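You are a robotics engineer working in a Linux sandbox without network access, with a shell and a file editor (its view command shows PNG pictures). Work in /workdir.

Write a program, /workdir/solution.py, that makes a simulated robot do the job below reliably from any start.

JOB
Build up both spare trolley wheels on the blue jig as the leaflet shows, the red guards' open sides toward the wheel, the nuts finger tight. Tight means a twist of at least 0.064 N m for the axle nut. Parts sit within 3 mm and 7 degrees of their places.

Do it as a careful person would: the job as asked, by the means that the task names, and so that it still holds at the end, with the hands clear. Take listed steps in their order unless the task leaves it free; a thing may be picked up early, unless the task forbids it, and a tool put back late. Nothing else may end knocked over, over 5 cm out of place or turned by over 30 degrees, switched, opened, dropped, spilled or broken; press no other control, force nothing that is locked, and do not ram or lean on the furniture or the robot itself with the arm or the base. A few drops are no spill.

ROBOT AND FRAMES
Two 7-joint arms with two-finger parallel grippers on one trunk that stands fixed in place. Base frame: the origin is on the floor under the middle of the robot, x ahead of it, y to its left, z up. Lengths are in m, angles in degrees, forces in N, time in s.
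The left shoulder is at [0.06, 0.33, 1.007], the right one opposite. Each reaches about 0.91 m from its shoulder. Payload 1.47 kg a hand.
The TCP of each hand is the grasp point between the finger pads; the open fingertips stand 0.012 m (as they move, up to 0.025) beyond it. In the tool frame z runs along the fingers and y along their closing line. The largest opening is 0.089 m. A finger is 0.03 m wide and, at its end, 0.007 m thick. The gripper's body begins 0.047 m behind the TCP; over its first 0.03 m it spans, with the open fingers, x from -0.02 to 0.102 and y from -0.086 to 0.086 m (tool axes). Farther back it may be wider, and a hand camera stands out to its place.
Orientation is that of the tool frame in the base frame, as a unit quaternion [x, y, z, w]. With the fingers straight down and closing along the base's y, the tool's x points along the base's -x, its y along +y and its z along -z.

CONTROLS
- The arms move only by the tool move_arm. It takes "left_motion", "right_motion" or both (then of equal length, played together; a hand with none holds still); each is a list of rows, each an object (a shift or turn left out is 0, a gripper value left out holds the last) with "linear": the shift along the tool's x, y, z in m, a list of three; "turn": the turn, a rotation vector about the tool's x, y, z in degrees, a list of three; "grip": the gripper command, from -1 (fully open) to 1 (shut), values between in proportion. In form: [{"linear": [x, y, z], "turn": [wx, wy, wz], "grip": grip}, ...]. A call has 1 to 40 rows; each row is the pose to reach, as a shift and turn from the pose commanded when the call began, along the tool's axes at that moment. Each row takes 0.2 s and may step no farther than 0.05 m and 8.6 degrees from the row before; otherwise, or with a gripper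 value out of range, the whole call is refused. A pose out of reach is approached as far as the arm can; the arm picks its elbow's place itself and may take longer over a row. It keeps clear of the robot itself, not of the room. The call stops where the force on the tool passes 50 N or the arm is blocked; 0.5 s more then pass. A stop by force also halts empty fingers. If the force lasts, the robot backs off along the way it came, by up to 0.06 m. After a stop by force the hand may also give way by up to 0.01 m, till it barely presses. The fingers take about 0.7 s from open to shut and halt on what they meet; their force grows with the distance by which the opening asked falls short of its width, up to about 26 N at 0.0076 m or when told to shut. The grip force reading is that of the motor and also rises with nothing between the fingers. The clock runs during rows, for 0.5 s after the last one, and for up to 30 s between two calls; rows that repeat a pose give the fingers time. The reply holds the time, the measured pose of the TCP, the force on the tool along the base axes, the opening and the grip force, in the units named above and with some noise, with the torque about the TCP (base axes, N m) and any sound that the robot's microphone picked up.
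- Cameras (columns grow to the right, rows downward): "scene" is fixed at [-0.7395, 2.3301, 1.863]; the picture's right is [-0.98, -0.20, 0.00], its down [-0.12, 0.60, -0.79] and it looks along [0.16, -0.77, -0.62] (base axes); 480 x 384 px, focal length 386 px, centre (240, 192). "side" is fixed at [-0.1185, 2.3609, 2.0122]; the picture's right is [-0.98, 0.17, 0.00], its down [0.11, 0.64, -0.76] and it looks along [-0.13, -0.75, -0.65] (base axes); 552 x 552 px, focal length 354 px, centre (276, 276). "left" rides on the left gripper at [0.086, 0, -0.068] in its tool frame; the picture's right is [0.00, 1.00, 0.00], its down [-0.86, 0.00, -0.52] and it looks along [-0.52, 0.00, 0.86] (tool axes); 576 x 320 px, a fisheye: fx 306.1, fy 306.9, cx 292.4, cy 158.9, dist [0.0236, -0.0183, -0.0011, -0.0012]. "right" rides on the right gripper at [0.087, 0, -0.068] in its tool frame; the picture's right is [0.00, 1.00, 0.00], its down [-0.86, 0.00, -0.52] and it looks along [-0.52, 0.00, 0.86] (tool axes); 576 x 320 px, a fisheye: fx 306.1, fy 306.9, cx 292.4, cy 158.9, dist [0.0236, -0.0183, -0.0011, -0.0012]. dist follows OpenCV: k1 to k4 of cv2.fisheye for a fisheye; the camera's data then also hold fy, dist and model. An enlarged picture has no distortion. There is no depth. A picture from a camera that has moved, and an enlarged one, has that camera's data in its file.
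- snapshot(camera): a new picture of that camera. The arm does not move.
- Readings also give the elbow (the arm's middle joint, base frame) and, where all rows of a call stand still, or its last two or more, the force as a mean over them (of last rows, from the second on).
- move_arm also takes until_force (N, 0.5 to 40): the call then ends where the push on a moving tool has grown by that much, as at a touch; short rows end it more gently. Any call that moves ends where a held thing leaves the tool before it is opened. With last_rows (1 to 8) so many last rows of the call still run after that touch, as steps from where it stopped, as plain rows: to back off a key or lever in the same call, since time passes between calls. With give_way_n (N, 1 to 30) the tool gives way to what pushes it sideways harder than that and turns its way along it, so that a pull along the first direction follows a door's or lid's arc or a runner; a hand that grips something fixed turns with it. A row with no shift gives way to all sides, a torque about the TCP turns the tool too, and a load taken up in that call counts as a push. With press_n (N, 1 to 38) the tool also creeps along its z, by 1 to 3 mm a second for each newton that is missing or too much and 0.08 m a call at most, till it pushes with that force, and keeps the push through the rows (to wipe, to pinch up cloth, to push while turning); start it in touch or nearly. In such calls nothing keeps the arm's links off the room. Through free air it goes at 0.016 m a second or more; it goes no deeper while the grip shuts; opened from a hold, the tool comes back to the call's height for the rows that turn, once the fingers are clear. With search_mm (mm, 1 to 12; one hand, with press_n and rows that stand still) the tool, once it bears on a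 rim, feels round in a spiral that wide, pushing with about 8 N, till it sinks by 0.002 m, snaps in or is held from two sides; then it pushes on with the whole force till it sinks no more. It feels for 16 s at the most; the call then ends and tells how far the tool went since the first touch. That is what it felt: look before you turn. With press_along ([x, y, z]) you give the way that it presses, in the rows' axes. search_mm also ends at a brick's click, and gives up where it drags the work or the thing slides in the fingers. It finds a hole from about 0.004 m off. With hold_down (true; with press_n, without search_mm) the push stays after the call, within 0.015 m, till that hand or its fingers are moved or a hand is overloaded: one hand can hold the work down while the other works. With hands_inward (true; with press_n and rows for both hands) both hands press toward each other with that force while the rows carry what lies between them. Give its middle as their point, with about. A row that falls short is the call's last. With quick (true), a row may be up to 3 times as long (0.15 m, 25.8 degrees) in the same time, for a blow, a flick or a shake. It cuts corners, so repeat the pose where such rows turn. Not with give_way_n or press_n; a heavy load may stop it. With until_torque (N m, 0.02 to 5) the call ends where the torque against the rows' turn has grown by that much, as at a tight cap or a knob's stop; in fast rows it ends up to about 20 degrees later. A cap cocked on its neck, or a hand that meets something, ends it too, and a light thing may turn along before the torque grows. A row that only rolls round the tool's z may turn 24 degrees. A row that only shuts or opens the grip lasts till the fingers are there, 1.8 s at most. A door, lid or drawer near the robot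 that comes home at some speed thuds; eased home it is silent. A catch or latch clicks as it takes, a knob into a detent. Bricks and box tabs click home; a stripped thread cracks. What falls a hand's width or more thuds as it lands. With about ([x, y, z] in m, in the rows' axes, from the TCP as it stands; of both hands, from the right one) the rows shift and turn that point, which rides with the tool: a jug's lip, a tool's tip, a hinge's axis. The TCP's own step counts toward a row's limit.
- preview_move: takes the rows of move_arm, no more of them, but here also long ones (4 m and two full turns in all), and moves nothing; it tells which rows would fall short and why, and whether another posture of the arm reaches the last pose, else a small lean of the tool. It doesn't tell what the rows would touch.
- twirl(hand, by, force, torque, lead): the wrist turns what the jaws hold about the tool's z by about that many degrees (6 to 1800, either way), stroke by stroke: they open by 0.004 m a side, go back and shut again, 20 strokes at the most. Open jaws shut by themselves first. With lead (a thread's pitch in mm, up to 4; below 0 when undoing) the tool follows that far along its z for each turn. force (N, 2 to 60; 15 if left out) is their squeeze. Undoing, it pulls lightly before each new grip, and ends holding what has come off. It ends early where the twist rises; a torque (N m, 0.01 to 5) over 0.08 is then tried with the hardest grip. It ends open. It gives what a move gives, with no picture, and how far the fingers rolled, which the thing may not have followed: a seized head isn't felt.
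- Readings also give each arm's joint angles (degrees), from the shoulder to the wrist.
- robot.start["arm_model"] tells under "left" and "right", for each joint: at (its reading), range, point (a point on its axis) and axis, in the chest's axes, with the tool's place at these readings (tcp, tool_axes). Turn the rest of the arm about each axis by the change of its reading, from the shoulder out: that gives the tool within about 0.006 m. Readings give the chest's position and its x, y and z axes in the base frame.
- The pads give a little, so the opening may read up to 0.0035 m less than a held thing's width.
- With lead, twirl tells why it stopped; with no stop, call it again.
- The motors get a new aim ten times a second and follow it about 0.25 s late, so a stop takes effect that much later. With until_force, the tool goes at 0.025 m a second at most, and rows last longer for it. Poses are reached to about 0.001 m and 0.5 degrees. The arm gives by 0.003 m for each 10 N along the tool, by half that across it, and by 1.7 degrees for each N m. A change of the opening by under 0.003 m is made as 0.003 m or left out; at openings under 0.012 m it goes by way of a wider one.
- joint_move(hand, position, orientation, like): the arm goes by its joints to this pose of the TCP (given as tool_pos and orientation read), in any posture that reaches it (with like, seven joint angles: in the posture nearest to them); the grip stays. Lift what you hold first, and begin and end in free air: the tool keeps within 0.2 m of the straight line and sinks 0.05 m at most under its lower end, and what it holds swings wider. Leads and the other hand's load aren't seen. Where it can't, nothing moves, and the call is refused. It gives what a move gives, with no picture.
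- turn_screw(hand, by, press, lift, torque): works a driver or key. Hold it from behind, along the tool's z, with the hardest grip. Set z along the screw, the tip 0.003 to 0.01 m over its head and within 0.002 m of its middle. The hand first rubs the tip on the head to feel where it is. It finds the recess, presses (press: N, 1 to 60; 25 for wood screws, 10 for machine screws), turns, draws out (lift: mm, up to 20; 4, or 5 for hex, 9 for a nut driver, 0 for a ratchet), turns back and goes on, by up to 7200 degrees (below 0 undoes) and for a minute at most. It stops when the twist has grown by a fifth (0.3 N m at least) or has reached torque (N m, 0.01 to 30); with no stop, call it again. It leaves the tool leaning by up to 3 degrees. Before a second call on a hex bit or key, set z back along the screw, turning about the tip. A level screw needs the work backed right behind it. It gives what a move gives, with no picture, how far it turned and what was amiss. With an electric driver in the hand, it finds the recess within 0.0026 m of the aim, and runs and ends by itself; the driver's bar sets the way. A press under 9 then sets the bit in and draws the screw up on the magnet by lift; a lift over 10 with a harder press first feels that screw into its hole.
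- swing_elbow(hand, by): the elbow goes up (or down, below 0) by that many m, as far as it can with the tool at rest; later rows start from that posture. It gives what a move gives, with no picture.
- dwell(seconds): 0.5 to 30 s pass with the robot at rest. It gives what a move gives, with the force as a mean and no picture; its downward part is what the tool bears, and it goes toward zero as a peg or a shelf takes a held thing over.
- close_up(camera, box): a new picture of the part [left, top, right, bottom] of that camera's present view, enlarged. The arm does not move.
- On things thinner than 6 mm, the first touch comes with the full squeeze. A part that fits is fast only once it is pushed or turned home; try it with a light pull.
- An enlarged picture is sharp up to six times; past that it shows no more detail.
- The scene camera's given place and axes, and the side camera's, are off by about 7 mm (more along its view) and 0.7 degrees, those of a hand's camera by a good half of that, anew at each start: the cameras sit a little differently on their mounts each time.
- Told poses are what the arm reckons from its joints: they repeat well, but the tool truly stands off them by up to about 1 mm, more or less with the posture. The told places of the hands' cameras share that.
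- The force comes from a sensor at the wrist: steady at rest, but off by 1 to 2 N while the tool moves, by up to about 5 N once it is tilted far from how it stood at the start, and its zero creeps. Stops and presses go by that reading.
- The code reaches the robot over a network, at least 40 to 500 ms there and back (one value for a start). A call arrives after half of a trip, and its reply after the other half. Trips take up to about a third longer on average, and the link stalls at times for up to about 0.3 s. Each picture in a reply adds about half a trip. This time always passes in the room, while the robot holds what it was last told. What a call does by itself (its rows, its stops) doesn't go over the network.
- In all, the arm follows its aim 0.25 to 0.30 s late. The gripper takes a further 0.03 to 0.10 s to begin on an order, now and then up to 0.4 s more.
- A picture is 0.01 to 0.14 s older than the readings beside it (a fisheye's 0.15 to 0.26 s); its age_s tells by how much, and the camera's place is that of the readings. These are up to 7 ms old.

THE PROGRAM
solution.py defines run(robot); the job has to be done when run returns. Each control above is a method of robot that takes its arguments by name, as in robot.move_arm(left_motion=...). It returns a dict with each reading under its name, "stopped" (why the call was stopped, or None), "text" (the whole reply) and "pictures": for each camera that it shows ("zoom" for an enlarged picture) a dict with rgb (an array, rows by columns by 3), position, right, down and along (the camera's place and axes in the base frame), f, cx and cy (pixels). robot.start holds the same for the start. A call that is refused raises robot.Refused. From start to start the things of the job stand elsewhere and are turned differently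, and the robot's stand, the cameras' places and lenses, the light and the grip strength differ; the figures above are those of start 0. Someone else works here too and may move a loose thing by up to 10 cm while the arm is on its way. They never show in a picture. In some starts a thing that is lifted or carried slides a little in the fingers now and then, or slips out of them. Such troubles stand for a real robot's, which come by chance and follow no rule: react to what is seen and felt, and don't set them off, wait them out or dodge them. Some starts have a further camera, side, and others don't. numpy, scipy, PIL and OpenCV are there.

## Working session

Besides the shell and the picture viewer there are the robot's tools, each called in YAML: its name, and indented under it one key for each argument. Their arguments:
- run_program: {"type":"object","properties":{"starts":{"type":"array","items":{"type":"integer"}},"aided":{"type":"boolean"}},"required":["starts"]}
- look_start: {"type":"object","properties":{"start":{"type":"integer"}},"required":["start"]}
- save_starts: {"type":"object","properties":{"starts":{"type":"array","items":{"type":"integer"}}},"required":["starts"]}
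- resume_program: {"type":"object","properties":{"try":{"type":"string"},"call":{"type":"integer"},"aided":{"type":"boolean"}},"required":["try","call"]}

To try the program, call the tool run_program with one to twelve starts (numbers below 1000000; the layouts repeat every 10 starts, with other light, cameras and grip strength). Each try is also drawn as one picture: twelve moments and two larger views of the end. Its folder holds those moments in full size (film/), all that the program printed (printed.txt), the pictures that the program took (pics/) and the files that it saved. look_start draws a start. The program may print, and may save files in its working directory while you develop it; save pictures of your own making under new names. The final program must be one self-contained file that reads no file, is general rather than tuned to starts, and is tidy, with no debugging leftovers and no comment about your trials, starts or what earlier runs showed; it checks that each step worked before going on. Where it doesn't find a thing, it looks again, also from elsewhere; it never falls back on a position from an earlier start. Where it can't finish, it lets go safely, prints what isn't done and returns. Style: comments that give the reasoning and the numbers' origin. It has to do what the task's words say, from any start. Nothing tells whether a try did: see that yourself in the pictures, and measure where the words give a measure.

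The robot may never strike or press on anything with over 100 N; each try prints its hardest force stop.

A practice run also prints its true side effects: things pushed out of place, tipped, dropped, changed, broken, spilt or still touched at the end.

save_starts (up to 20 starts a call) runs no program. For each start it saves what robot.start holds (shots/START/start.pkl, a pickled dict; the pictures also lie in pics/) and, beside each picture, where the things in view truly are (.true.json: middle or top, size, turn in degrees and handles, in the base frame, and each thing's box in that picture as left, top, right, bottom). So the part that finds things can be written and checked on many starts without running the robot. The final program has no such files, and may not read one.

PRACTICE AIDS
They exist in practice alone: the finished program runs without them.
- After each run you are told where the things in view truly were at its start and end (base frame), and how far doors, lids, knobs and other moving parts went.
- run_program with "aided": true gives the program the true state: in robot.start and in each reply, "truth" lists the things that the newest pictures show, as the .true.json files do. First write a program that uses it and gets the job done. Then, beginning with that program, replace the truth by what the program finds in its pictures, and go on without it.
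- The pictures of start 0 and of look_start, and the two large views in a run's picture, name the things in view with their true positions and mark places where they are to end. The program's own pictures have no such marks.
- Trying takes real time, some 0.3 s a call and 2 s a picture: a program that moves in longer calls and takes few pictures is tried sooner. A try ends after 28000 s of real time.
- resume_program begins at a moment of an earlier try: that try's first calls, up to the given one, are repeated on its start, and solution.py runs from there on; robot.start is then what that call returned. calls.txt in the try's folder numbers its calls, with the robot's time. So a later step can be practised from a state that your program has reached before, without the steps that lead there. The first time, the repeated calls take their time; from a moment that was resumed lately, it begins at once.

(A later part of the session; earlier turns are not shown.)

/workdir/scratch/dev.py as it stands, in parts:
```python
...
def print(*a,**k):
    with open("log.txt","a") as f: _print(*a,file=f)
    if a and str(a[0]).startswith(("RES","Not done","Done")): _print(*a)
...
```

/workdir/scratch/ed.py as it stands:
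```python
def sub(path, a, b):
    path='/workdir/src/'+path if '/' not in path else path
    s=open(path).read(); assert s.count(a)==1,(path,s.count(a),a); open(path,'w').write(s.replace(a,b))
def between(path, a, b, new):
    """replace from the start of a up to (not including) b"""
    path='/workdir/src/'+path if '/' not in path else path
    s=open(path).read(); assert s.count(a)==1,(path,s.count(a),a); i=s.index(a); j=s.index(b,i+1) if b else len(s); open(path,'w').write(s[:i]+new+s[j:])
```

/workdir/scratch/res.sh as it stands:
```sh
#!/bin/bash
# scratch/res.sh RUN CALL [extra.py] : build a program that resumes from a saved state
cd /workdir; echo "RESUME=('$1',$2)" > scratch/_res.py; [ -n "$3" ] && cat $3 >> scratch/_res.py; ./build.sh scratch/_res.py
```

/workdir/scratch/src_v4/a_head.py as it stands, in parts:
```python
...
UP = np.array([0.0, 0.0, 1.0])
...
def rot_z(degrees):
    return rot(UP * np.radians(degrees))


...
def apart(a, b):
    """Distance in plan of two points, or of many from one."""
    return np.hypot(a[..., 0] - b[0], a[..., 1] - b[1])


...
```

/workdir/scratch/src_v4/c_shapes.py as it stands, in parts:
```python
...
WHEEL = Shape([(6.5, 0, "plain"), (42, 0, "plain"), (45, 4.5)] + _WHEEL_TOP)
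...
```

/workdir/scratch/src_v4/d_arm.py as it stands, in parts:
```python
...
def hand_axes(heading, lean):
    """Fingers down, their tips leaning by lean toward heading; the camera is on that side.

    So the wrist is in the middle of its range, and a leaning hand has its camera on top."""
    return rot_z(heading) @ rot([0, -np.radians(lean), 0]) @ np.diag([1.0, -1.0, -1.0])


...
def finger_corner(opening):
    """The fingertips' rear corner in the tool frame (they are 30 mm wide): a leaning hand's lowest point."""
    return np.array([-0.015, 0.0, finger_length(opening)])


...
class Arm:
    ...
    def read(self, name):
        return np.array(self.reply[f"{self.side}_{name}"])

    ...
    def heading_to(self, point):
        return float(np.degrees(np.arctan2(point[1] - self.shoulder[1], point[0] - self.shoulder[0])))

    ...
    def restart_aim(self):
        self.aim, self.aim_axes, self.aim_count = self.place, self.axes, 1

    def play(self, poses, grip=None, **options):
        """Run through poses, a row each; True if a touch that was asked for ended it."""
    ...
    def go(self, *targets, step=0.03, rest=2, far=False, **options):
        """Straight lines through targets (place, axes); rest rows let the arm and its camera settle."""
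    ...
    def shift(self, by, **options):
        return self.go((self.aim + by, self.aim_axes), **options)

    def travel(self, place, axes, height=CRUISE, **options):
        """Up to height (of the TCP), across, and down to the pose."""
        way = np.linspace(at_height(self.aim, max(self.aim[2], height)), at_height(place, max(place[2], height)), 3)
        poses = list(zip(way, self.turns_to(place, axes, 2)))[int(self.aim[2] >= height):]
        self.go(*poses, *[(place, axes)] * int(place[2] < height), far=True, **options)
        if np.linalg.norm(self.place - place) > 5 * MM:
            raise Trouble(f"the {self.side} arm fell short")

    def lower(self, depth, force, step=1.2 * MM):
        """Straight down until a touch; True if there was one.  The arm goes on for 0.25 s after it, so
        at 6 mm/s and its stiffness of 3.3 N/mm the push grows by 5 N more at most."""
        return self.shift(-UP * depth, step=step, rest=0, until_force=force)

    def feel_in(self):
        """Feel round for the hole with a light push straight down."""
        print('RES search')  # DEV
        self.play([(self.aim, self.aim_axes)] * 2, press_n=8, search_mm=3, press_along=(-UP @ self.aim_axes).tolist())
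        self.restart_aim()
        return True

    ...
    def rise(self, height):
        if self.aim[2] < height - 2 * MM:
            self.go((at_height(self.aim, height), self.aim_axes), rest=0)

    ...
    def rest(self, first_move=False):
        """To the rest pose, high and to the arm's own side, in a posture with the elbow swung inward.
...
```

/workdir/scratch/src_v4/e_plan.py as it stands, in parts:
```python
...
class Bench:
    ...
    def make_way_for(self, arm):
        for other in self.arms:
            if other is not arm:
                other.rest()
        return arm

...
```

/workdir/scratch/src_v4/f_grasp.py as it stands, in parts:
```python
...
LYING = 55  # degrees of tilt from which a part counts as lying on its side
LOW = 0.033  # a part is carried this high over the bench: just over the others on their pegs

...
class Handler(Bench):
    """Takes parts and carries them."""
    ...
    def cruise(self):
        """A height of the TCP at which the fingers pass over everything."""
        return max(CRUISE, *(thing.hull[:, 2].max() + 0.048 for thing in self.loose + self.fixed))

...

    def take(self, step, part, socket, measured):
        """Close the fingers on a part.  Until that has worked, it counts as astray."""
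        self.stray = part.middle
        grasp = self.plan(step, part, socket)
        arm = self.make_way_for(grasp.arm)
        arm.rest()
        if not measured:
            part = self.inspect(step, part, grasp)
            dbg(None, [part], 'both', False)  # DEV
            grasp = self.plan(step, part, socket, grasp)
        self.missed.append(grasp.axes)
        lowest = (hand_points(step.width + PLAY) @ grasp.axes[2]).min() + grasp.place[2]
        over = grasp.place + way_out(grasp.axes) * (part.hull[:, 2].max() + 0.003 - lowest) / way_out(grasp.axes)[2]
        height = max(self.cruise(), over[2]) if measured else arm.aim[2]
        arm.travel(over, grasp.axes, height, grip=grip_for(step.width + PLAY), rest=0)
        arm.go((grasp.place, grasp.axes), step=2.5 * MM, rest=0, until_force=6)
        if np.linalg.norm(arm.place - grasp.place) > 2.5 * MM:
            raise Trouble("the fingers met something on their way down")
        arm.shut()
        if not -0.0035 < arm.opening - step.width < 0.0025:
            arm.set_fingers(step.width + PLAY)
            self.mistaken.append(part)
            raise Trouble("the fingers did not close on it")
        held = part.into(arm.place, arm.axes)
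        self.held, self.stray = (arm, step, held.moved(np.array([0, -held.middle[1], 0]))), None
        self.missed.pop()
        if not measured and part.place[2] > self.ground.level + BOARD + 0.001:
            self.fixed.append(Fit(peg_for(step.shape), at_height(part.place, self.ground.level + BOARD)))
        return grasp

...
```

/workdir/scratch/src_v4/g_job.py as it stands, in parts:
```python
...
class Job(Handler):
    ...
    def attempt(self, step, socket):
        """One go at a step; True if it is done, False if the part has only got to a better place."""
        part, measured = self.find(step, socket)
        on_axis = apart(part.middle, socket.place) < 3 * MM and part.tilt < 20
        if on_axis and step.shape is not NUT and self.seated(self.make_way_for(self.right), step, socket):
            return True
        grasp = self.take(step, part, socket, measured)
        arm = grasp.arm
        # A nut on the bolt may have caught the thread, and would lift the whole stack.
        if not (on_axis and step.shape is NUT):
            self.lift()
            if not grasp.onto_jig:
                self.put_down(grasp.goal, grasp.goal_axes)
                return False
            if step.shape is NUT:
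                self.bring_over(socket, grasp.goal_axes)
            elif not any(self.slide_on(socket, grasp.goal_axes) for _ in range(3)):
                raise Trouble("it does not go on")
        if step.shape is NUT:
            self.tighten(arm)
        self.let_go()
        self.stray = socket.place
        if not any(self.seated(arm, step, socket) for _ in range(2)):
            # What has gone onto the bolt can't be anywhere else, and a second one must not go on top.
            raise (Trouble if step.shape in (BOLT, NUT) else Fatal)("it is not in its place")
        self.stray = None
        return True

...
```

```bash
cd /workdir; cat > scratch/e40.py <<'E'
exec(open('/workdir/scratch/ed.py').read())
sub('f_grasp.py','''    def take(self, step, part, socket, measured):''','''    def draw_nearer(self, arm, wheel):
        """Hook a wheel that is out of reach in the groove round its hub, and draw it toward the shoulder.

        Leaning by 60 degrees, the fingertips reach 0.885 m; if the groove lies beyond, they rub on the tyre."""
        far, heading = apart(wheel.middle, arm.shoulder), arm.heading_to(wheel.middle)
        axes, back = hand_axes(heading, 60), -rot_z(heading)[:, 0]
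        hook, pull = wheel.top + back * max(0.024, far - 0.885), back * (far - FAR + 0.02)
        self.stray = wheel.middle + pull
        self.make_way_for(arm).rest()
        arm.travel(hook + UP * 0.006 - axes @ finger_corner(0), axes, self.cruise(), grip=1)
        if arm.lower(0.016, 3):
            arm.shift(pull, step=0.005, rest=0, until_force=15)
        arm.rise(self.cruise())

    def take(self, step, part, socket, measured):''')
sub('f_grasp.py','''LOW = 0.033''','''FAR = 0.875  # up to this far from a shoulder, in plan, a wheel's hub can be gripped
LOW = 0.033''')
sub('g_job.py','''        grasp = self.take(step, part, socket, measured)
''','''        nearest = min(self.arms, key=lambda arm: apart(part.middle, arm.shoulder))
        if measured and step.shape is WHEEL and apart(part.middle, nearest.shoulder) > FAR:
            self.draw_nearer(nearest, part)
            return False
        grasp = self.take(step, part, socket, measured)
''')
E
python3 scratch/e40.py; cat > scratch/x40.py <<'E'
# first a rub on the tyre, then the hook; stop after the wheel
_dn=Handler.draw_nearer; _k=[0]
def _draw(self,arm,wheel):
    _k[0]+=1
    if _k[0]>1: return _dn(self,arm,wheel)
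    far, heading = apart(wheel.middle, arm.shoulder), arm.heading_to(wheel.middle)
    axes, back = hand_axes(heading, 60), -rot_z(heading)[:, 0]
    hook, pull = wheel.top + back * 0.039, back * 0.012
    self.stray = wheel.middle + pull
    self.make_way_for(arm).rest()
    arm.travel(hook + UP * 0.006 - axes @ finger_corner(0), axes, self.cruise(), grip=1)
    if arm.lower(0.016, 3):
        arm.shift(pull, step=0.005, rest=0, until_force=15)
    arm.rise(self.cruise())
Handler.draw_nearer=_draw
_b=Job.build
def _build(self):
    self.to_do=self.to_do[:1]; _b(self)
Job.build=_build
LIMIT=3000
E
scratch/res.sh 027_start87 324 scratch/x40.py
```

```text
(no output)
```

resume_program:
  try: "027_start87"
  call: 324
  aided: true

```text
start 87: the program ran to its end; ended at 984 s after 66 calls; force stops 0; side effects: none; picture: runs/028_start87/film.png
truly, at the start (base frame, m): 
truly, at the end (base frame, m): axle bolt middle [0.685, -0.02, 0.781], turned -90.0 degrees; thread guard middle [0.685, -0.02, 0.769], turned -46.0 degrees; thread guard middle [0.747, 0.209, 0.756], turned -27.0 degrees; ball bearing middle [0.666, -0.251, 0.761], turned -3.0 degrees; ball bearing middle [0.663, -0.307, 0.761], turned -3.0 degrees; brass spacer middle [0.686, -0.15, 0.78], turned 7.0 degrees; spare wheel middle [0.685, -0.02, 0.78], turned 1.0 degrees; axle bolt middle [0.685, -0.15, 0.781], turned -150.0 degrees; thread guard middle [0.686, -0.15, 0.769], turned -51.0 degrees; thread guard middle [0.708, 0.132, 0.756], turned -27.0 degrees; ball bearing middle [0.686, -0.15, 0.771], turned 20.0 degrees; brass spacer middle [0.686, -0.02, 0.78], turned 23.0 degrees; spare wheel middle [0.686, -0.15, 0.78], turned -141.0 degrees; axle nut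 middle [0.718, -0.366, 0.761], turned -3.0 degrees; axle nut middle [0.715, -0.422, 0.761], turned -3.0 degrees; pink box left front ear middle [0.564, 0.476, 0.741], turned to -0.0 degrees (shut 90.0, open 0.0)
truly, parts that move: pink box right front ear turns from 90 (shut) to 0 (open) degrees: -0 at the start, -0 to -0 on the way, -0 at the end; pink box left front ear turns from 90 (shut) to 0 (open) degrees: -0 at the start, -0 to -0 on the way, -0 at the end
RES trouble wheel right it is not as it was seen 333
Done: both wheels are built up and their nuts are tight.
```

```bash
cd /workdir; cut -c1-200 runs/028_start87/log.txt | grep -v "thread guard\|bearing\|nut\|spacer\|bolt" | head -90
```

```text
resumed ['stopped', 'text', 't']
STEP wheel right
   plan left turn -2 lean 38 awk 38; end turn 0 lean 38 jig [-23.3   0.   38.7]
      truth spare wheel [ 0.685 -0.02   0.78 ] tilt 0 yaw 1.0
      truth spare wheel [0.903 0.214 0.752] tilt 0 yaw -103.0
#328 t818 move_arm right  [0.5585, -0.3296, 1.0207] F [-0.1, 0.5, -0.2] op 0.0888 g 0.0 J [ 18   4 -18 103   2  73  -1] E-0.324 
#329 t819 joint_move right  [0.56, -0.3293, 1.0198] F [-0.3, 0.4, -0.1] op 0.0888 g 0.0 J [ 18   4 -18 103   2  73  -1] E-0.324 
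#330 t823 move_arm left  [0.8635, 0.2235, 0.8304] F [0.7, 0.9, -0.1] op 0.0384 g 0.0 J [ -2  59  13  67 -21  18  10] E0.326 
      truth guard board [0.689 0.19  0.752] tilt 0 yaw -117.0
   fit first WHEEL [902.94 214.33 740.25] yaw 0.0 tilt 0.0 sup 0.79 d001
      truth spare wheel [0.957 0.25  0.752] tilt 0 yaw -105.0
#332 t828 move_arm left  [0.8974, 0.2164, 0.8029] F [0.5, 0.8, -0.2] op 0.0384 g 0.2 J [  1  73  14  45 -19  25   6] E0.311 
      truth spare wheel [0.962 0.253 0.752] tilt 0 yaw -105.0
   fit second WHEEL [903.22 214.23 736.25] yaw 0.0 tilt 0.0 sup 0.00 d002
RES trouble wheel right it is not as it was seen 333
#334 t830 move_arm left  [0.8967, 0.2169, 0.8994] F [0.5, 0.7, -0.3] op 0.0384 g 0.0 J [  1  64  15  47 -18  33   5] E0.313 
STEP wheel right
#335 t832 move_arm left  [0.7916, 0.2847, 0.8601] F [0.8, 0.5, -0.2] op 0.0888 g 0.1 J [  9  41 -10 101 -25  -9  30] E0.304 
#337 t834 move_arm left  [0.7913, 0.1444, 0.8602] F [0.8, 0.9, 0.0] op 0.0888 g 0.1 J [ 33  46 -24  94 -16  -3  40] E0.215 
   fit tile WHEEL [961.45 254.63 740.59] yaw -0.0 tilt 0.1 sup 0.70 d003
   fit tile WHEEL [956.92 258.1  748.43] yaw 0.0 tilt 4.1 sup 0.34 d003
   fit tile WHEEL [943.47 256.87 767.71] yaw -0.0 tilt 4.1 sup 0.22 d003
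#339 t846 move_arm left  [0.8124, 0.1844, 0.8608] F [0.8, 0.8, -0.2] op 0.0888 g 0.1 J [ 37  54 -36  95 -12 -19  43] E0.195 
      truth pink box right front ear [0.786 0.476 0.741] tilt 0 yaw None
#341 t849 move_arm left  [0.8126, 0.3239, 0.8604] F [0.8, 0.7, -0.2] op 0.0888 g 0.0 J [ 17  51 -29  97 -30 -28  44] E0.280 
   fit hunt WHEEL [962.98 254.09 739.2 ] yaw -0.0 tilt 0.4 sup 0.64 d004
      truth pink box left front ear [0.564 0.476 0.741] tilt 0 yaw None
#343 t855 move_arm left  [0.5595, 0.3312, 1.0199] F [0.6, 0.8, -0.3] op 0.0888 g 0.1 J [-43   6  45 104  -4  72   3] E0.347 
#344 t856 joint_move left  [0.5601, 0.3298, 1.0197] F [0.6, 0.6, -0.2] op 0.0888 g 0.1 J [-22   5  23 103  -2  73   1] E0.338 
#345 t861 move_arm left  [0.9105, 0.2581, 0.7941] F [0.8, 0.9, -0.1] op 0.0 g 19.0 J [  4  76  -5  55 -20 -12  22] E0.312 
#346 t863 move_arm left {'until_force': 3} [0.9105, 0.2582, 0.789] F [0.7, 0.8, 0.8] op 0.0 g 19.4 J [  4  77  -5  54 -19 -12  22] E0.312 stopped in row 8 (left hand): the force on the tool changed by
#347 t864 move_arm left {'until_force': 15} [0.8985, 0.26, 0.7887] F [0.6, 0.7, -0.3] op 0.0 g 19.0 J [  6  74  -8  61 -18 -16  23] E0.307 
#348 t866 move_arm left  [0.8976, 0.2596, 0.8502] F [1.2, 0.7, -0.1] op 0.0 g 19.3 J [  5  64  -5  68 -20 -13  23] E0.310 
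STEP wheel right
#349 t867 move_arm left  [0.8088, 0.3241, 0.8606] F [0.9, 0.8, -0.3] op 0.0888 g 0.1 J [  8  46 -14 100 -17 -24  24] E0.307 
#351 t870 move_arm left  [0.8087, 0.1838, 0.8602] F [0.7, 1.0, -0.2] op 0.0888 g 0.0 J [ 35  52 -28  96   3 -17  24] E0.203 
   fit tile WHEEL [961.02 254.32 740.75] yaw 0.0 tilt 0.6 sup 0.74 d005
   fit tile WHEEL [960.23 253.71 748.43] yaw 0.5 tilt 9.3 sup 0.33 d005
   fit tile WHEEL [942.08 263.81 769.94] yaw -0.2 tilt 3.1 sup 0.22 d005
#353 t882 move_arm left  [0.8123, 0.1836, 0.86] F [0.7, 0.9, -0.1] op 0.0888 g 0.1 J [ 35  53 -29  95   4 -19  24] E0.200 
#355 t884 move_arm left  [0.8126, 0.3233, 0.86] F [0.7, 0.9, -0.1] op 0.0888 g 0.0 J [ 10  48 -15  99 -15 -26  23] E0.302 
   fit hunt WHEEL [961.18 254.04 740.61] yaw 0.0 tilt 0.3 sup 0.67 d006
#357 t891 move_arm left  [0.5596, 0.3296, 1.0194] F [0.7, 0.8, -0.1] op 0.0888 g 0.0 J [-25   5  26 103  -2  72   2] E0.339 
#358 t892 joint_move left  [0.5596, 0.3296, 1.0195] F [0.6, 0.5, -0.1] op 0.0888 g 0.0 J [-25   5  26 103  -2  73   2] E0.339 
#359 t896 move_arm left  [0.9238, 0.2574, 0.7958] F [0.8, 0.8, 0.0] op 0.0 g 22.8 J [  3  81  -1  46 -20  -7  20] E0.316 
#360 t899 move_arm left {'until_force': 3} [0.9246, 0.2571, 0.7845] F [1.4, 0.8, 0.8] op 0.0 g 22.1 J [  3  84   0  43 -20  -7  19] E0.317 stopped in row 14 (left hand): the force on the tool changed 
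      truth spare wheel [0.916 0.258 0.752] tilt 0 yaw -106.0
#361 t902 move_arm left {'until_force': 15} [0.8745, 0.262, 0.7865] F [2.4, 0.7, 2.5] op 0.0 g 21.8 J [  9  70 -12  72 -15 -22  24] E0.295 
      truth spare wheel [0.915 0.258 0.752] tilt 0 yaw -106.0
#362 t903 move_arm left  [0.8738, 0.2611, 0.8495] F [0.9, 1.0, 0.4] op 0.0 g 23.1 J [  8  60  -9  78 -18 -18  23] E0.301 
STEP wheel right
#363 t906 move_arm left  [0.7939, 0.327, 0.8584] F [0.8, 1.0, -0.1] op 0.0888 g 0.1 J [  2  42  -6 101 -22 -13  23] E0.327 
#365 t908 move_arm left  [0.7942, 0.1875, 0.8594] F [0.8, 0.8, -0.1] op 0.0888 g 0.0 J [ 30  46 -24  98  -9  -8  30] E0.227 
   fit tile WHEEL [914.7  258.98 739.89] yaw -0.0 tilt 0.3 sup 0.71 d007
   fit tile WHEEL [912.48 262.82 746.8 ] yaw -0.0 tilt 3.4 sup 0.36 d007
   fit tile WHEEL [896.05 264.03 766.57] yaw -0.6 tilt 13.1 sup 0.22 d007
#367 t921 move_arm left  [0.7955, 0.1883, 0.8592] F [0.7, 0.7, -0.1] op 0.0888 g 0.1 J [ 30  46 -24  98  -9  -9  30] E0.226 
#369 t924 move_arm left  [0.7961, 0.328, 0.8597] F [0.8, 0.7, -0.1] op 0.0888 g 0.0 J [  2  42  -7 101 -20 -13  22] E0.326 
   fit hunt WHEEL [914.27 258.41 740.39] yaw -0.0 tilt 0.4 sup 0.69 d008
   plan left turn -0 lean 42 awk 42; end turn 0 lean 42 jig [-24.5   0.   37.9]
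#371 t931 move_arm left  [0.5608, 0.3299, 1.0181] F [0.7, 0.5, -0.1] op 0.0888 g 0.0 J [-25   5  26 103  -2  72   1] E0.340 
#372 t932 joint_move left  [0.5599, 0.33, 1.0197] F [0.8, 0.7, -0.5] op 0.0888 g 0.1 J [-25   5  26 103  -2  73   1] E0.339 
#373 t937 move_arm left  [0.9081, 0.2584, 0.7975] F [0.8, 1.0, -0.2] op 0.0377 g 0.0 J [ -1  74  11  46 -20  19  10] E0.323 
#374 t938 move_arm left {'until_force': 6} [0.9075, 0.2588, 0.7853] F [0.7, 0.8, -0.2] op 0.0377 g 0.0 J [  0  76  11  45 -20  18  10] E0.322 
#375 t940 move_arm left  [0.9076, 0.2589, 0.7856] F [1.6, 0.5, 0.2] op 0.0288 g 27.8 J [ -1  76  11  45 -20  18  10] E0.324 
      truth spare wheel [0.914 0.258 0.765] tilt 0 yaw -106.0
#376 t941 move_arm left {'until_force': 15} [0.9068, 0.2586, 0.7984] F [1.0, 0.5, -1.4] op 0.0288 g 27.7 J [ -1  74  11  47 -20  19  10] E0.324 
      truth spare wheel [ 0.571 -0.097  0.784] tilt 1 yaw -137.0
      truth wheel jig [ 0.685 -0.085  0.752] tilt 0 yaw -90.0
#377 t950 move_arm left  [0.565, -0.0931, 0.8175] F [0.9, 0.9, -1.2] op 0.0288 g 27.7 J [ 55  36 -18 117 -16 -14  27] E0.166 
      truth spare wheel [ 0.632 -0.109  0.822] tilt 1 yaw -141.0
#378 t952 move_arm left  [0.626, -0.1049, 0.8554] F [0.7, 0.8, -1.3] op 0.0288 g 27.9 J [ 34  37   1 104 -22  -3  20] E0.207 
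   fit axis BOLT_END [ 684.65 -149.65  760.01] yaw -0.0 tilt 0.0 sup 0.70 d009
   fit held WHEEL [ 631.78 -108.74  810.02] yaw -32.1 tilt 0.8 sup 0.67 d010
   slid [-0.21 -0.25  0.09] [-0.   0.7 -0. ]
      truth spare wheel [ 0.685 -0.15   0.818] tilt 1 yaw -141.0
#381 t956 move_arm left  [0.6794, -0.1459, 0.8515] F [0.6, 0.8, -1.2] op 0.0288 g 27.9 J [ 32  49   6  83 -20   6  16] E0.191 
   off [ 0.52 -0.08 46.16]
      truth spare wheel [ 0.685 -0.151  0.78 ] tilt 1 yaw -141.0
#382 t963 move_arm left {'until_force': 6} [0.6792, -0.1463, 0.8134] F [0.7, 0.8, -1.0] op 0.0288 g 27.9 J [ 33  54   4  82 -21   3  17] E0.182 
   off [ 0.32 -0.48  8.06] to go 0.1
   off [ 0.32 -0.48  8.06] to go 0.1
   off [ 0.32 -0.48  8.06] to go 0.1
      truth spare wheel [ 0.686 -0.15   0.78 ] tilt 0 yaw -141.0
#383 t964 move_arm left  [0.6792, -0.1461, 0.8134] F [0.7, 0.8, 0.1] op 0.0379 g 0.0 J [ 33  54   4  82 -21   3  17] E0.182 
#384 t965 move_arm left  [0.6785, -0.1456, 0.8499] F [0.6, 0.6, -0.6] op 0.0379 g 0.0 J [ 32  49   6  83 -20   6  16] E0.191 
#385 t968 move_arm left  [0.6844, -0.1496, 0.8496] F [0.8, 0.8, -0.1] op 0.0888 g 0.2 J [ 32  66  16  41 -16  56   5] E0.168 
#387 t969 move_arm left  [0.6389, -0.1147, 0.8496] F [1.0, 0.8, 0.0] op 0.0888 g 0.0 J [ 26  47  16  75 -17  42   9] E0.206 
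   fit seat BOLT_END [ 685.77 -149.85  761.42] yaw -0.0 tilt 0.4 sup 0.70 d011
   fit seat BOLT_END [ 685.25 -149.63  759.98] yaw 0.0 tilt 0.3 sup 0.92 d012
```

View /workdir/runs/028_start87/film.png

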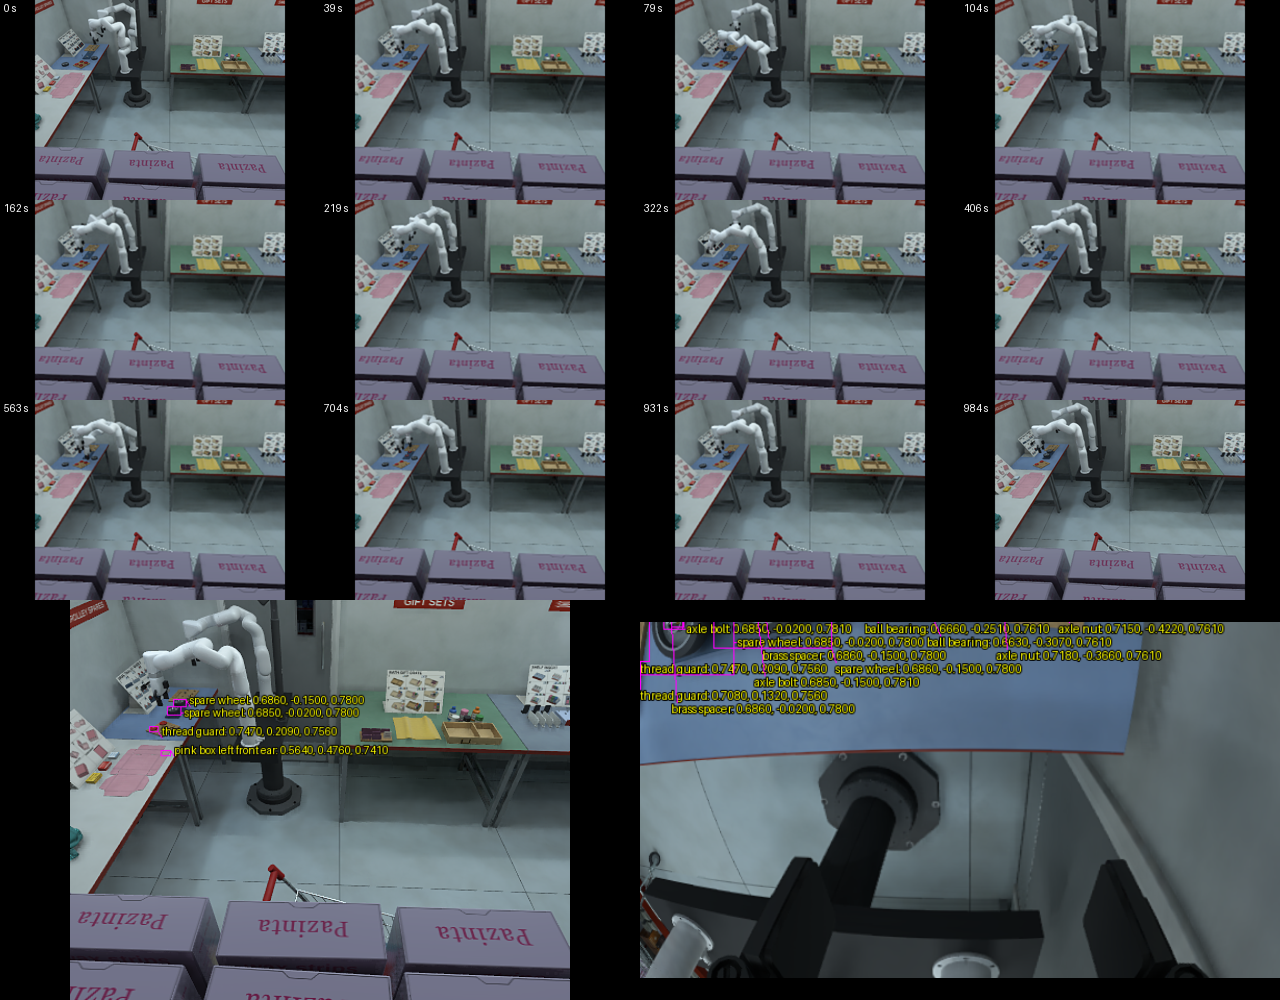

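```bash
cd /workdir; cat > scratch/e41.py <<'E'
exec(open('/workdir/scratch/ed.py').read())
sub('f_grasp.py','''            arm.shift(pull, step=0.005, rest=0, until_force=15)
''','''            arm.shift(pull, step=0.005, rest=0, **arm.pressing(6))
            arm.restart_aim()
''')
sub('d_arm.py','''    def feel_in(self):
        """Feel round for the hole with a light push straight down."""
        print('RES search')  # DEV
        self.play([(self.aim, self.aim_axes)] * 2, press_n=8, search_mm=3, press_along=(-UP @ self.aim_axes).tolist())
''','''    def pressing(self, force):
        """The options of a move that keeps up a push straight down."""
        return dict(press_n=force, press_along=(-UP @ self.aim_axes).tolist())

    def feel_in(self):
        """Feel round for the hole with a light push."""
        print('RES search')  # DEV
        self.play([(self.aim, self.aim_axes)] * 2, search_mm=3, **self.pressing(8))
''')
E
python3 scratch/e41.py; sed -i 's/arm.shift(pull, step=0.005, rest=0, until_force=15)/arm.shift(pull, step=0.005, rest=0, **arm.pressing(6)); arm.restart_aim()/; s/back \* 0.012/back * 0.015/' scratch/x40.py; cat >> scratch/x40.py <<'E'
CALLS=372
E
scratch/res.sh 027_start87 324 scratch/x40.py
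```

```text
(no output)
```

resume_program:
  try: "027_start87"
  call: 324
  aided: true

```text
start 87: the program ran to its end; ended at 937 s after 49 calls; force stops 0; side effects: none; picture: runs/029_start87/film.png
truly, at the start (base frame, m): 
truly, at the end (base frame, m): axle bolt middle [0.685, -0.02, 0.781], turned -90.0 degrees; thread guard middle [0.747, 0.209, 0.756], turned -27.0 degrees; ball bearing middle [0.666, -0.251, 0.761], turned -3.0 degrees; ball bearing middle [0.663, -0.307, 0.761], turned -3.0 degrees; brass spacer middle [0.685, -0.15, 0.78], turned 8.0 degrees; spare wheel middle [0.685, -0.02, 0.78], turned 1.0 degrees; axle bolt middle [0.685, -0.15, 0.781], turned -150.0 degrees; thread guard middle [0.686, -0.15, 0.769], turned -51.0 degrees; thread guard middle [0.708, 0.132, 0.756], turned -27.0 degrees; ball bearing middle [0.685, -0.15, 0.771], turned 21.0 degrees; brass spacer middle [0.686, -0.02, 0.78], turned 23.0 degrees; spare wheel middle [0.915, 0.257, 0.752], turned -106.0 degrees; axle nut middle [0.718, -0.366, 0.761], turned -3.0 degrees; axle nut middle [0.715, -0.422, 0.761], turned -3.0 degrees; guard board middle [0.689, 0.19, 0.752], turned -117.0 degrees; pink box right front ear middle [0.786, 0.476, 0.741], turned to -0.0 degrees (shut 90.0, open 0.0)
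truly, parts that move: pink box left front ear turns from 90 (shut) to 0 (open) degrees: -0 at the start, -0 to -0 on the way, -0 at the end; pink box right front ear turns from 90 (shut) to 0 (open) degrees: -0 at the start, -0 to -0 on the way, -0 at the end; pink box inner wall turns from 90 (shut) to 0 (open) degrees: 0 at the start, 0 to 0 on the way, 0 at the end
RES trouble wheel right it is not as it was seen 333
RES OUT OF TIME 373
```

```bash
cd /workdir; cut -c1-260 runs/029_start87/log.txt | grep -v "thread guard\|bearing\|nut\|spacer\|bolt\|fit tile" | sed -n 22,70p
```

```text
#335 t832 move_arm left  [0.7916, 0.2853, 0.8598] F [0.6, 0.9, -0.1] op 0.0888 g 0.3 J [  9  41 -10 100 -26  -9  32] E0.304 
      truth wheel jig [ 0.685 -0.085  0.752] tilt 0 yaw -90.0
#337 t835 move_arm left  [0.7912, 0.145, 0.8605] F [0.7, 0.8, -0.1] op 0.0888 g 0.1 J [ 33  46 -24  94 -18  -2  41] E0.215 
#339 t847 move_arm left  [0.8125, 0.1841, 0.86] F [0.8, 0.9, -0.2] op 0.0888 g 0.0 J [ 37  54 -36  95 -13 -19  44] E0.196 
#341 t849 move_arm left  [0.812, 0.324, 0.8602] F [0.6, 0.7, -0.2] op 0.0888 g 0.0 J [ 16  50 -28  97 -30 -27  44] E0.282 
   fit hunt WHEEL [960.91 254.22 740.62] yaw -0.0 tilt 0.4 sup 0.67 d004
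#343 t856 move_arm left  [0.5598, 0.3306, 1.0198] F [0.6, 0.3, 0.1] op 0.0888 g 0.0 J [-42   6  44 103  -4  73   3] E0.348 
#344 t857 joint_move left  [0.5599, 0.3304, 1.0199] F [0.6, 0.5, -0.1] op 0.0888 g 0.1 J [-24   5  26 103  -2  73   2] E0.339 
#345 t861 move_arm left  [0.9085, 0.2586, 0.7962] F [0.9, 0.7, 0.0] op 0.0 g 19.4 J [  5  76  -6  56 -19 -13  22] E0.310 
#346 t864 move_arm left {'until_force': 3} [0.9087, 0.2587, 0.7892] F [1.1, 0.7, 0.6] op 0.0 g 22.2 J [  5  77  -6  55 -18 -13  22] E0.310 stopped in row 10 (left hand): the force on the tool changed by as much as was asked; the commanded pose now lies on the 
#347 t866 move_arm left {'press_n': 6, 'press_along': [-0.8656584947889765, 0.0005965750983948498, 0.5006346117657421]} [0.8938, 0.2598, 0.7803] F [1.1, 0.7, -0.2] op 0.0 g 18.8 J [  7  74  -9  62 -16 -18  23] E0.303 
#348 t867 move_arm left  [0.8928, 0.2602, 0.8476] F [0.2, 1.2, -0.6] op 0.0 g 18.9 J [  6  64  -6  70 -19 -14  22] E0.307 
STEP wheel right
#349 t869 move_arm left  [0.8072, 0.325, 0.861] F [0.8, 0.9, -0.1] op 0.0888 g 0.0 J [  8  46 -14 100 -17 -22  23] E0.308 
#351 t871 move_arm left  [0.8077, 0.1845, 0.8608] F [0.6, 0.9, 0.0] op 0.0888 g 0.0 J [ 34  51 -27  96   2 -16  24] E0.209 
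#353 t883 move_arm left  [0.8122, 0.1835, 0.8609] F [0.7, 0.8, -0.1] op 0.0888 g 0.1 J [ 34  53 -29  95   3 -19  24] E0.203 
#355 t886 move_arm left  [0.812, 0.3237, 0.8604] F [0.9, 0.8, -0.2] op 0.0888 g 0.0 J [  9  48 -15  99 -16 -26  23] E0.304 
   fit hunt WHEEL [961.24 254.07 740.63] yaw -0.1 tilt 0.3 sup 0.67 d006
#357 t893 move_arm left  [0.5608, 0.3297, 1.0195] F [0.5, 0.4, 0.0] op 0.0888 g 0.0 J [-26   5  27 103  -2  72   2] E0.340 
#358 t894 joint_move left  [0.5598, 0.3296, 1.0195] F [0.7, 0.5, -0.1] op 0.0888 g 0.1 J [-26   5  27 103  -2  72   2] E0.339 
#359 t898 move_arm left  [0.9237, 0.2571, 0.7957] F [0.6, 0.7, 0.0] op 0.0 g 22.7 J [  3  81  -1  46 -20  -7  19] E0.316 
#360 t902 move_arm left {'until_force': 3} [0.9242, 0.257, 0.7845] F [1.7, 0.8, 0.9] op 0.0 g 21.7 J [  3  84   0  43 -19  -7  19] E0.316 stopped in row 14 (left hand): the force on the tool changed by as much as was asked; the commanded pose now lies on the r
      truth spare wheel [0.917 0.257 0.752] tilt 0 yaw -106.0
#361 t904 move_arm left {'press_n': 6, 'press_along': [-0.8652302281549278, -0.002907514075465481, 0.5013663317863227]} [0.8766, 0.2617, 0.7861] F [3.2, 0.4, 5.6] op 0.0 g 22.3 J [  9  70 -12  71 -14 -22  23] E0.296 
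      truth spare wheel [0.915 0.257 0.752] tilt 0 yaw -106.0
#362 t906 move_arm left  [0.8753, 0.2612, 0.8434] F [1.1, 0.8, 0.0] op 0.0 g 22.7 J [  8  61  -9  77 -17 -18  22] E0.301 
STEP wheel right
#363 t908 move_arm left  [0.7943, 0.3276, 0.8607] F [0.8, 0.7, -0.1] op 0.0888 g 0.0 J [  2  41  -6 101 -21 -13  22] E0.327 
#365 t910 move_arm left  [0.7945, 0.1873, 0.8605] F [0.9, 0.9, -0.1] op 0.0888 g 0.1 J [ 30  45 -24  98  -9  -8  29] E0.227 
#367 t923 move_arm left  [0.7957, 0.1874, 0.8605] F [0.6, 0.8, -0.4] op 0.0888 g 0.0 J [ 30  46 -24  98  -8  -9  30] E0.226 
#369 t925 move_arm left  [0.7954, 0.3267, 0.8601] F [0.9, 0.7, -0.1] op 0.0888 g 0.0 J [  3  42  -6 101 -20 -13  21] E0.326 
   fit hunt WHEEL [914.31 257.8  740.98] yaw -0.0 tilt 0.9 sup 0.72 d008
   plan left turn -0 lean 41 awk 42; end turn 0 lean 42 jig [-24.5  -0.   37.9]
#371 t932 move_arm left  [0.5593, 0.3298, 1.0204] F [0.6, 0.4, -0.1] op 0.0888 g 0.1 J [-23   4  24 103  -2  72   1] E0.338 
#372 t933 joint_move left  [0.5597, 0.33, 1.02] F [0.8, 0.6, -0.3] op 0.0888 g 0.1 J [-23   5  24 103  -2  73   2] E0.338 
#373 t937 move_arm left  [0.908, 0.2585, 0.7984] F [0.5, 1.2, -0.2] op 0.0389 g 0.0 J [ -1  75  12  45 -21  20  10] E0.324 
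RES OUT OF TIME 373
```

```bash
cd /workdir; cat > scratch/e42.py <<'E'
exec(open('/workdir/scratch/ed.py').read())
sub('f_grasp.py','''        if arm.lower(0.016, 3):
            arm.shift(pull, step=0.005, rest=0, **arm.pressing(6))
''','''        if arm.lower(0.016, 3):  # the first rows stand still, for the push to build up
            arm.go(*[(arm.aim, axes)] * 8, (arm.aim + pull, axes), step=0.004, rest=0, **arm.pressing(8))
''')
E
python3 scratch/e42.py; sed -i 's/arm.shift(pull, step=0.005, rest=0, \*\*arm.pressing(6))/arm.go(*[(arm.aim, axes)] * 8, (arm.aim + pull, axes), step=0.004, rest=0, **arm.pressing(8))/; s/CALLS=372/CALLS=362/' scratch/x40.py; grep -n pressing scratch/x40.py; scratch/res.sh 027_start87 324 scratch/x40.py
```

```text
13:        arm.go(*[(arm.aim, axes)] * 8, (arm.aim + pull, axes), step=0.004, rest=0, **arm.pressing(8)); arm.restart_aim()
```

resume_program:
  try: "027_start87"
  call: 324
  aided: true

```text
start 87: the program ran to its end; ended at 913 s after 39 calls; force stops 0; side effects: none; picture: runs/030_start87/film.png
truly, at the start (base frame, m): 
truly, at the end (base frame, m): axle bolt middle [0.685, -0.02, 0.781], turned -90.0 degrees; thread guard middle [0.747, 0.209, 0.756], turned -27.0 degrees; ball bearing middle [0.666, -0.251, 0.761], turned -3.0 degrees; ball bearing middle [0.663, -0.307, 0.761], turned -3.0 degrees; brass spacer middle [0.685, -0.15, 0.78], turned 8.0 degrees; spare wheel middle [0.685, -0.02, 0.78], turned 1.0 degrees; axle bolt middle [0.685, -0.15, 0.781], turned -150.0 degrees; thread guard middle [0.686, -0.15, 0.769], turned -51.0 degrees; thread guard middle [0.708, 0.132, 0.756], turned -27.0 degrees; ball bearing middle [0.685, -0.15, 0.771], turned 21.0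 degrees; brass spacer middle [0.686, -0.02, 0.78], turned 23.0 degrees; spare wheel middle [0.935, 0.256, 0.752], turned -105.0 degrees; axle nut middle [0.718, -0.366, 0.761], turned -3.0 degrees; axle nut middle [0.715, -0.422, 0.761], turned -3.0 degrees; pink box right front ear middle [0.786, 0.476, 0.741], turned to -0.0 degrees (shut 90.0, open 0.0); pink box inner wall middle [0.675, 0.422, 0.741], turned to 0.0 degrees (shut 90.0, open 0.0)
truly, parts that move: pink box left front ear turns from 90 (shut) to 0 (open) degrees: -0 at the start, -0 to -0 on the way, -0 at the end; pink box right front ear turns from 90 (shut) to 0 (open) degrees: -0 at the start, -0 to -0 on the way, -0 at the end; pink box inner wall turns from 90 (shut) to 0 (open) degrees: 0 at the start, 0 to 0 on the way, 0 at the end
RES trouble wheel right it is not as it was seen 333
RES OUT OF TIME 363
```

```bash
cd /workdir; cut -c1-260 runs/030_start87/log.txt | grep -v "thread guard\|bearing\|nut\|spacer\|bolt\|fit tile" | sed -n 28,70p
```

```text
#343 t857 move_arm left  [0.5596, 0.3303, 1.0197] F [0.7, 0.8, -0.2] op 0.0888 g 0.0 J [-42   6  44 104  -4  72   3] E0.347 
#344 t858 joint_move left  [0.56, 0.3305, 1.0201] F [0.8, 0.6, -0.1] op 0.0888 g 0.1 J [-20   4  21 103  -2  73   1] E0.337 
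#345 t863 move_arm left  [0.9086, 0.2577, 0.7947] F [0.8, 0.9, 0.1] op 0.0 g 18.7 J [  5  76  -6  56 -17 -13  21] E0.308 
#346 t865 move_arm left {'until_force': 3} [0.909, 0.258, 0.789] F [0.9, 0.9, 0.8] op 0.0 g 21.7 J [  5  77  -6  55 -17 -13  21] E0.308 stopped in row 10 (left hand): the force on the tool changed by as much as was asked; the commanded pose now lies on the row
      truth spare wheel [0.947 0.254 0.774] tilt 37 yaw -103.0
#347 t868 move_arm left {'press_n': 8, 'press_along': [-0.8665644555256522, -0.0013301449858034511, 0.49906339791037196]} [0.8943, 0.259, 0.7853] F [-1.0, 1.1, 5.5] op 0.0 g 21.9 J [  7  74  -9  63 -15 -18  22] E0.301 
#348 t870 move_arm left  [0.895, 0.2587, 0.8451] F [0.8, 0.8, 0.2] op 0.0 g 19.2 J [  5  65  -6  69 -18 -14  21] E0.308 
STEP wheel right
#349 t872 move_arm left  [0.8065, 0.324, 0.8599] F [0.7, 0.9, -0.1] op 0.0888 g 0.1 J [  8  46 -13 100 -16 -22  22] E0.308 
#351 t874 move_arm left  [0.8076, 0.1841, 0.86] F [0.8, 0.9, -0.1] op 0.0888 g 0.0 J [ 34  51 -27  96   3 -16  23] E0.208 
#353 t886 move_arm left  [0.8127, 0.1829, 0.8608] F [0.5, 0.8, 0.0] op 0.0888 g 0.2 J [ 34  53 -28  95   4 -19  23] E0.203 
#355 t889 move_arm left  [0.8128, 0.3229, 0.8609] F [0.6, 0.7, -0.3] op 0.0888 g 0.1 J [  9  48 -14  99 -14 -25  22] E0.304 
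   fit hunt WHEEL [962.19 254.14 739.96] yaw -0.0 tilt 0.2 sup 0.66 d006
#357 t896 move_arm left  [0.5597, 0.3295, 1.0209] F [0.7, 0.7, -0.5] op 0.0888 g 0.1 J [-24   5  25 103  -2  73   2] E0.339 
#358 t897 joint_move left  [0.5598, 0.3305, 1.0197] F [0.6, 0.7, -0.1] op 0.0888 g 0.0 J [-24   5  25 103  -2  73   2] E0.339 
#359 t901 move_arm left  [0.9245, 0.2567, 0.795] F [0.7, 0.9, -0.1] op 0.0 g 22.9 J [  3  81  -2  45 -19  -7  20] E0.315 
#360 t904 move_arm left {'until_force': 3} [0.9251, 0.2568, 0.7842] F [1.4, 0.8, 0.6] op 0.0 g 22.2 J [  3  84  -1  42 -19  -7  19] E0.315 stopped in row 13 (left hand): the force on the tool changed by as much as was asked; the commanded pose now lies on the 
      truth spare wheel [0.919 0.257 0.778] tilt 47 yaw -102.0
#361 t909 move_arm left {'press_n': 8, 'press_along': [-0.8665084541678792, 0.0014001106087380907, 0.4991604336742602]} [0.8785, 0.2606, 0.786] F [6.1, 0.6, 7.4] op 0.0 g 22.1 J [  9  71 -12  70 -14 -23  23] E0.293 
      truth spare wheel [0.935 0.256 0.752] tilt 0 yaw -105.0
#362 t910 move_arm left  [0.8759, 0.261, 0.8393] F [0.9, 0.8, -0.9] op 0.0 g 22.3 J [  8  62 -10  76 -17 -18  23] E0.299 
STEP wheel right
#363 t912 move_arm left  [0.7945, 0.3283, 0.8606] F [0.7, 0.7, -0.1] op 0.0888 g 0.1 J [  1  41  -5 101 -22 -12  23] E0.331 
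RES OUT OF TIME 363
```

```bash
cd /workdir; cat > scratch/e43.py <<'E'
exec(open('/workdir/scratch/ed.py').read())
between('f_grasp.py','''    def draw_nearer''','''    def take(''','''    def draw_nearer(self, arm, wheel):
        """Hook a wheel that is out of reach in the groove round its hub, and draw it toward the shoulder.

        The fingertips reach farthest at a lean of 60 degrees.  They only touch: a push would tip the wheel up."""
        heading = arm.heading_to(wheel.middle)
        axes, back = hand_axes(heading, 60), -rot_z(heading)[:, 0]
        pull = back * (apart(wheel.middle, arm.shoulder) - FAR + 0.02)
        self.stray = wheel.middle + pull
        self.make_way_for(arm).rest()
        arm.travel(wheel.top + 0.025 * back + 0.006 * UP - axes @ finger_corner(0), axes, self.cruise(), grip=1)
        if arm.lower(0.016, 3):
            arm.shift(pull, step=0.005, rest=0, until_force=15)
        arm.rise(self.cruise())

''')
between('d_arm.py','''    def pressing(self, force):''','''        self.restart_aim()
        return True

    def twirl''','''    def feel_in(self):
        """Feel round for the hole with a light push straight down."""
        print('RES search')  # DEV
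        self.play([(self.aim, self.aim_axes)] * 2, press_n=8, search_mm=3, press_along=(-UP @ self.aim_axes).tolist())
''')
E
python3 scratch/e43.py; diff scratch/src_v4/d_arm.py src/d_arm.py; ./build.sh; awk 'length>120{print FILENAME": "FNR": "length": "$0}' solution.py; wc solution.py; head -5 solution.py; grep -n "print" solution.py
```

```text
solution.py: 186: 123:         self.hull = np.array([rot_z(angle) @ [self.radius, 0, z] for z in (0, self.height) for angle in range(0, 360, 15)])
solution.py: 187: 126:         cut = grid([0], np.linspace(0, 1.2 * self.radius, 120), np.linspace(0, 0.999 * self.height, 120)).reshape(120, 120, 3)
solution.py: 497: 122:     scores = np.array([cv2.filter2D(np.float32(grey), -1, bolt_stencil(yaw))[52:-52, 52:-52] for yaw in range(0, 360, 4)])
solution.py: 638: 123:         for point, hinge, angle in zip(self.model["point"], unit(np.array(self.model["axis"])), joints - self.model["at"]):
solution.py: 653: 122:                 joints = joints + np.degrees(jacobian.T @ np.linalg.solve(jacobian @ jacobian.T + 1e-4 * np.eye(6), miss))
solution.py: 669: 122:             swung = max((next(self.follow(steps[-1] + swing * idle, [(self.aim, self.aim_axes)])) for swing in (-20, 20)),
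solution.py: 830: 123:         axes = hand_axes(self.heading_to(point), self.least_lean(point + UP * 0.025 + 0.015 * unit(point - self.shoulder)))
solution.py: 1088: 124:             gaps = [np.linalg.norm(rough.middle - other.middle) + np.linalg.norm(rough.top - other.top) for other in roughs]
solution.py: 1212: 121:                 and all(self.headroom(stage, but=part) > 0 for stage in way_in[::4]) and not part.contains(way_in).any())
solution.py: 1361: 126:         goal, load = foot - axes @ held.place, np.vstack([hand_points(step.width), held.hull, held.carry(held.shape.filling)])
solution.py: 1371: 122:             place -= unit(at_height(place - arm.shoulder, 0)) * max(0, 0.005 - arm.spare_reach(place + UP * 0.04, turned))
solution.py: 1591: 122:             pairs = [[locate(view, variants(guess, [rise], range(0, 60, 10)), 0.002, (0.002, 0.002, 1)) for view in views]
solution.py: 1604: 123:         """Push a part home with a finger on either side of the bolt; returns how far it is felt to stand over its seat."""
 1709 11519 90857 solution.py
import collections
import contextlib
import functools
import itertools

933:        # What a board hides at the bench's level and also at that of its own top is just its footprint.
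1702:        print("Done: both wheels are built up and their nuts are tight.")
1704:        print(f"Not done: {', '.join(f'{side} {step.name}' for step, side in job.to_do)}.  At the first: {trouble}.")
```

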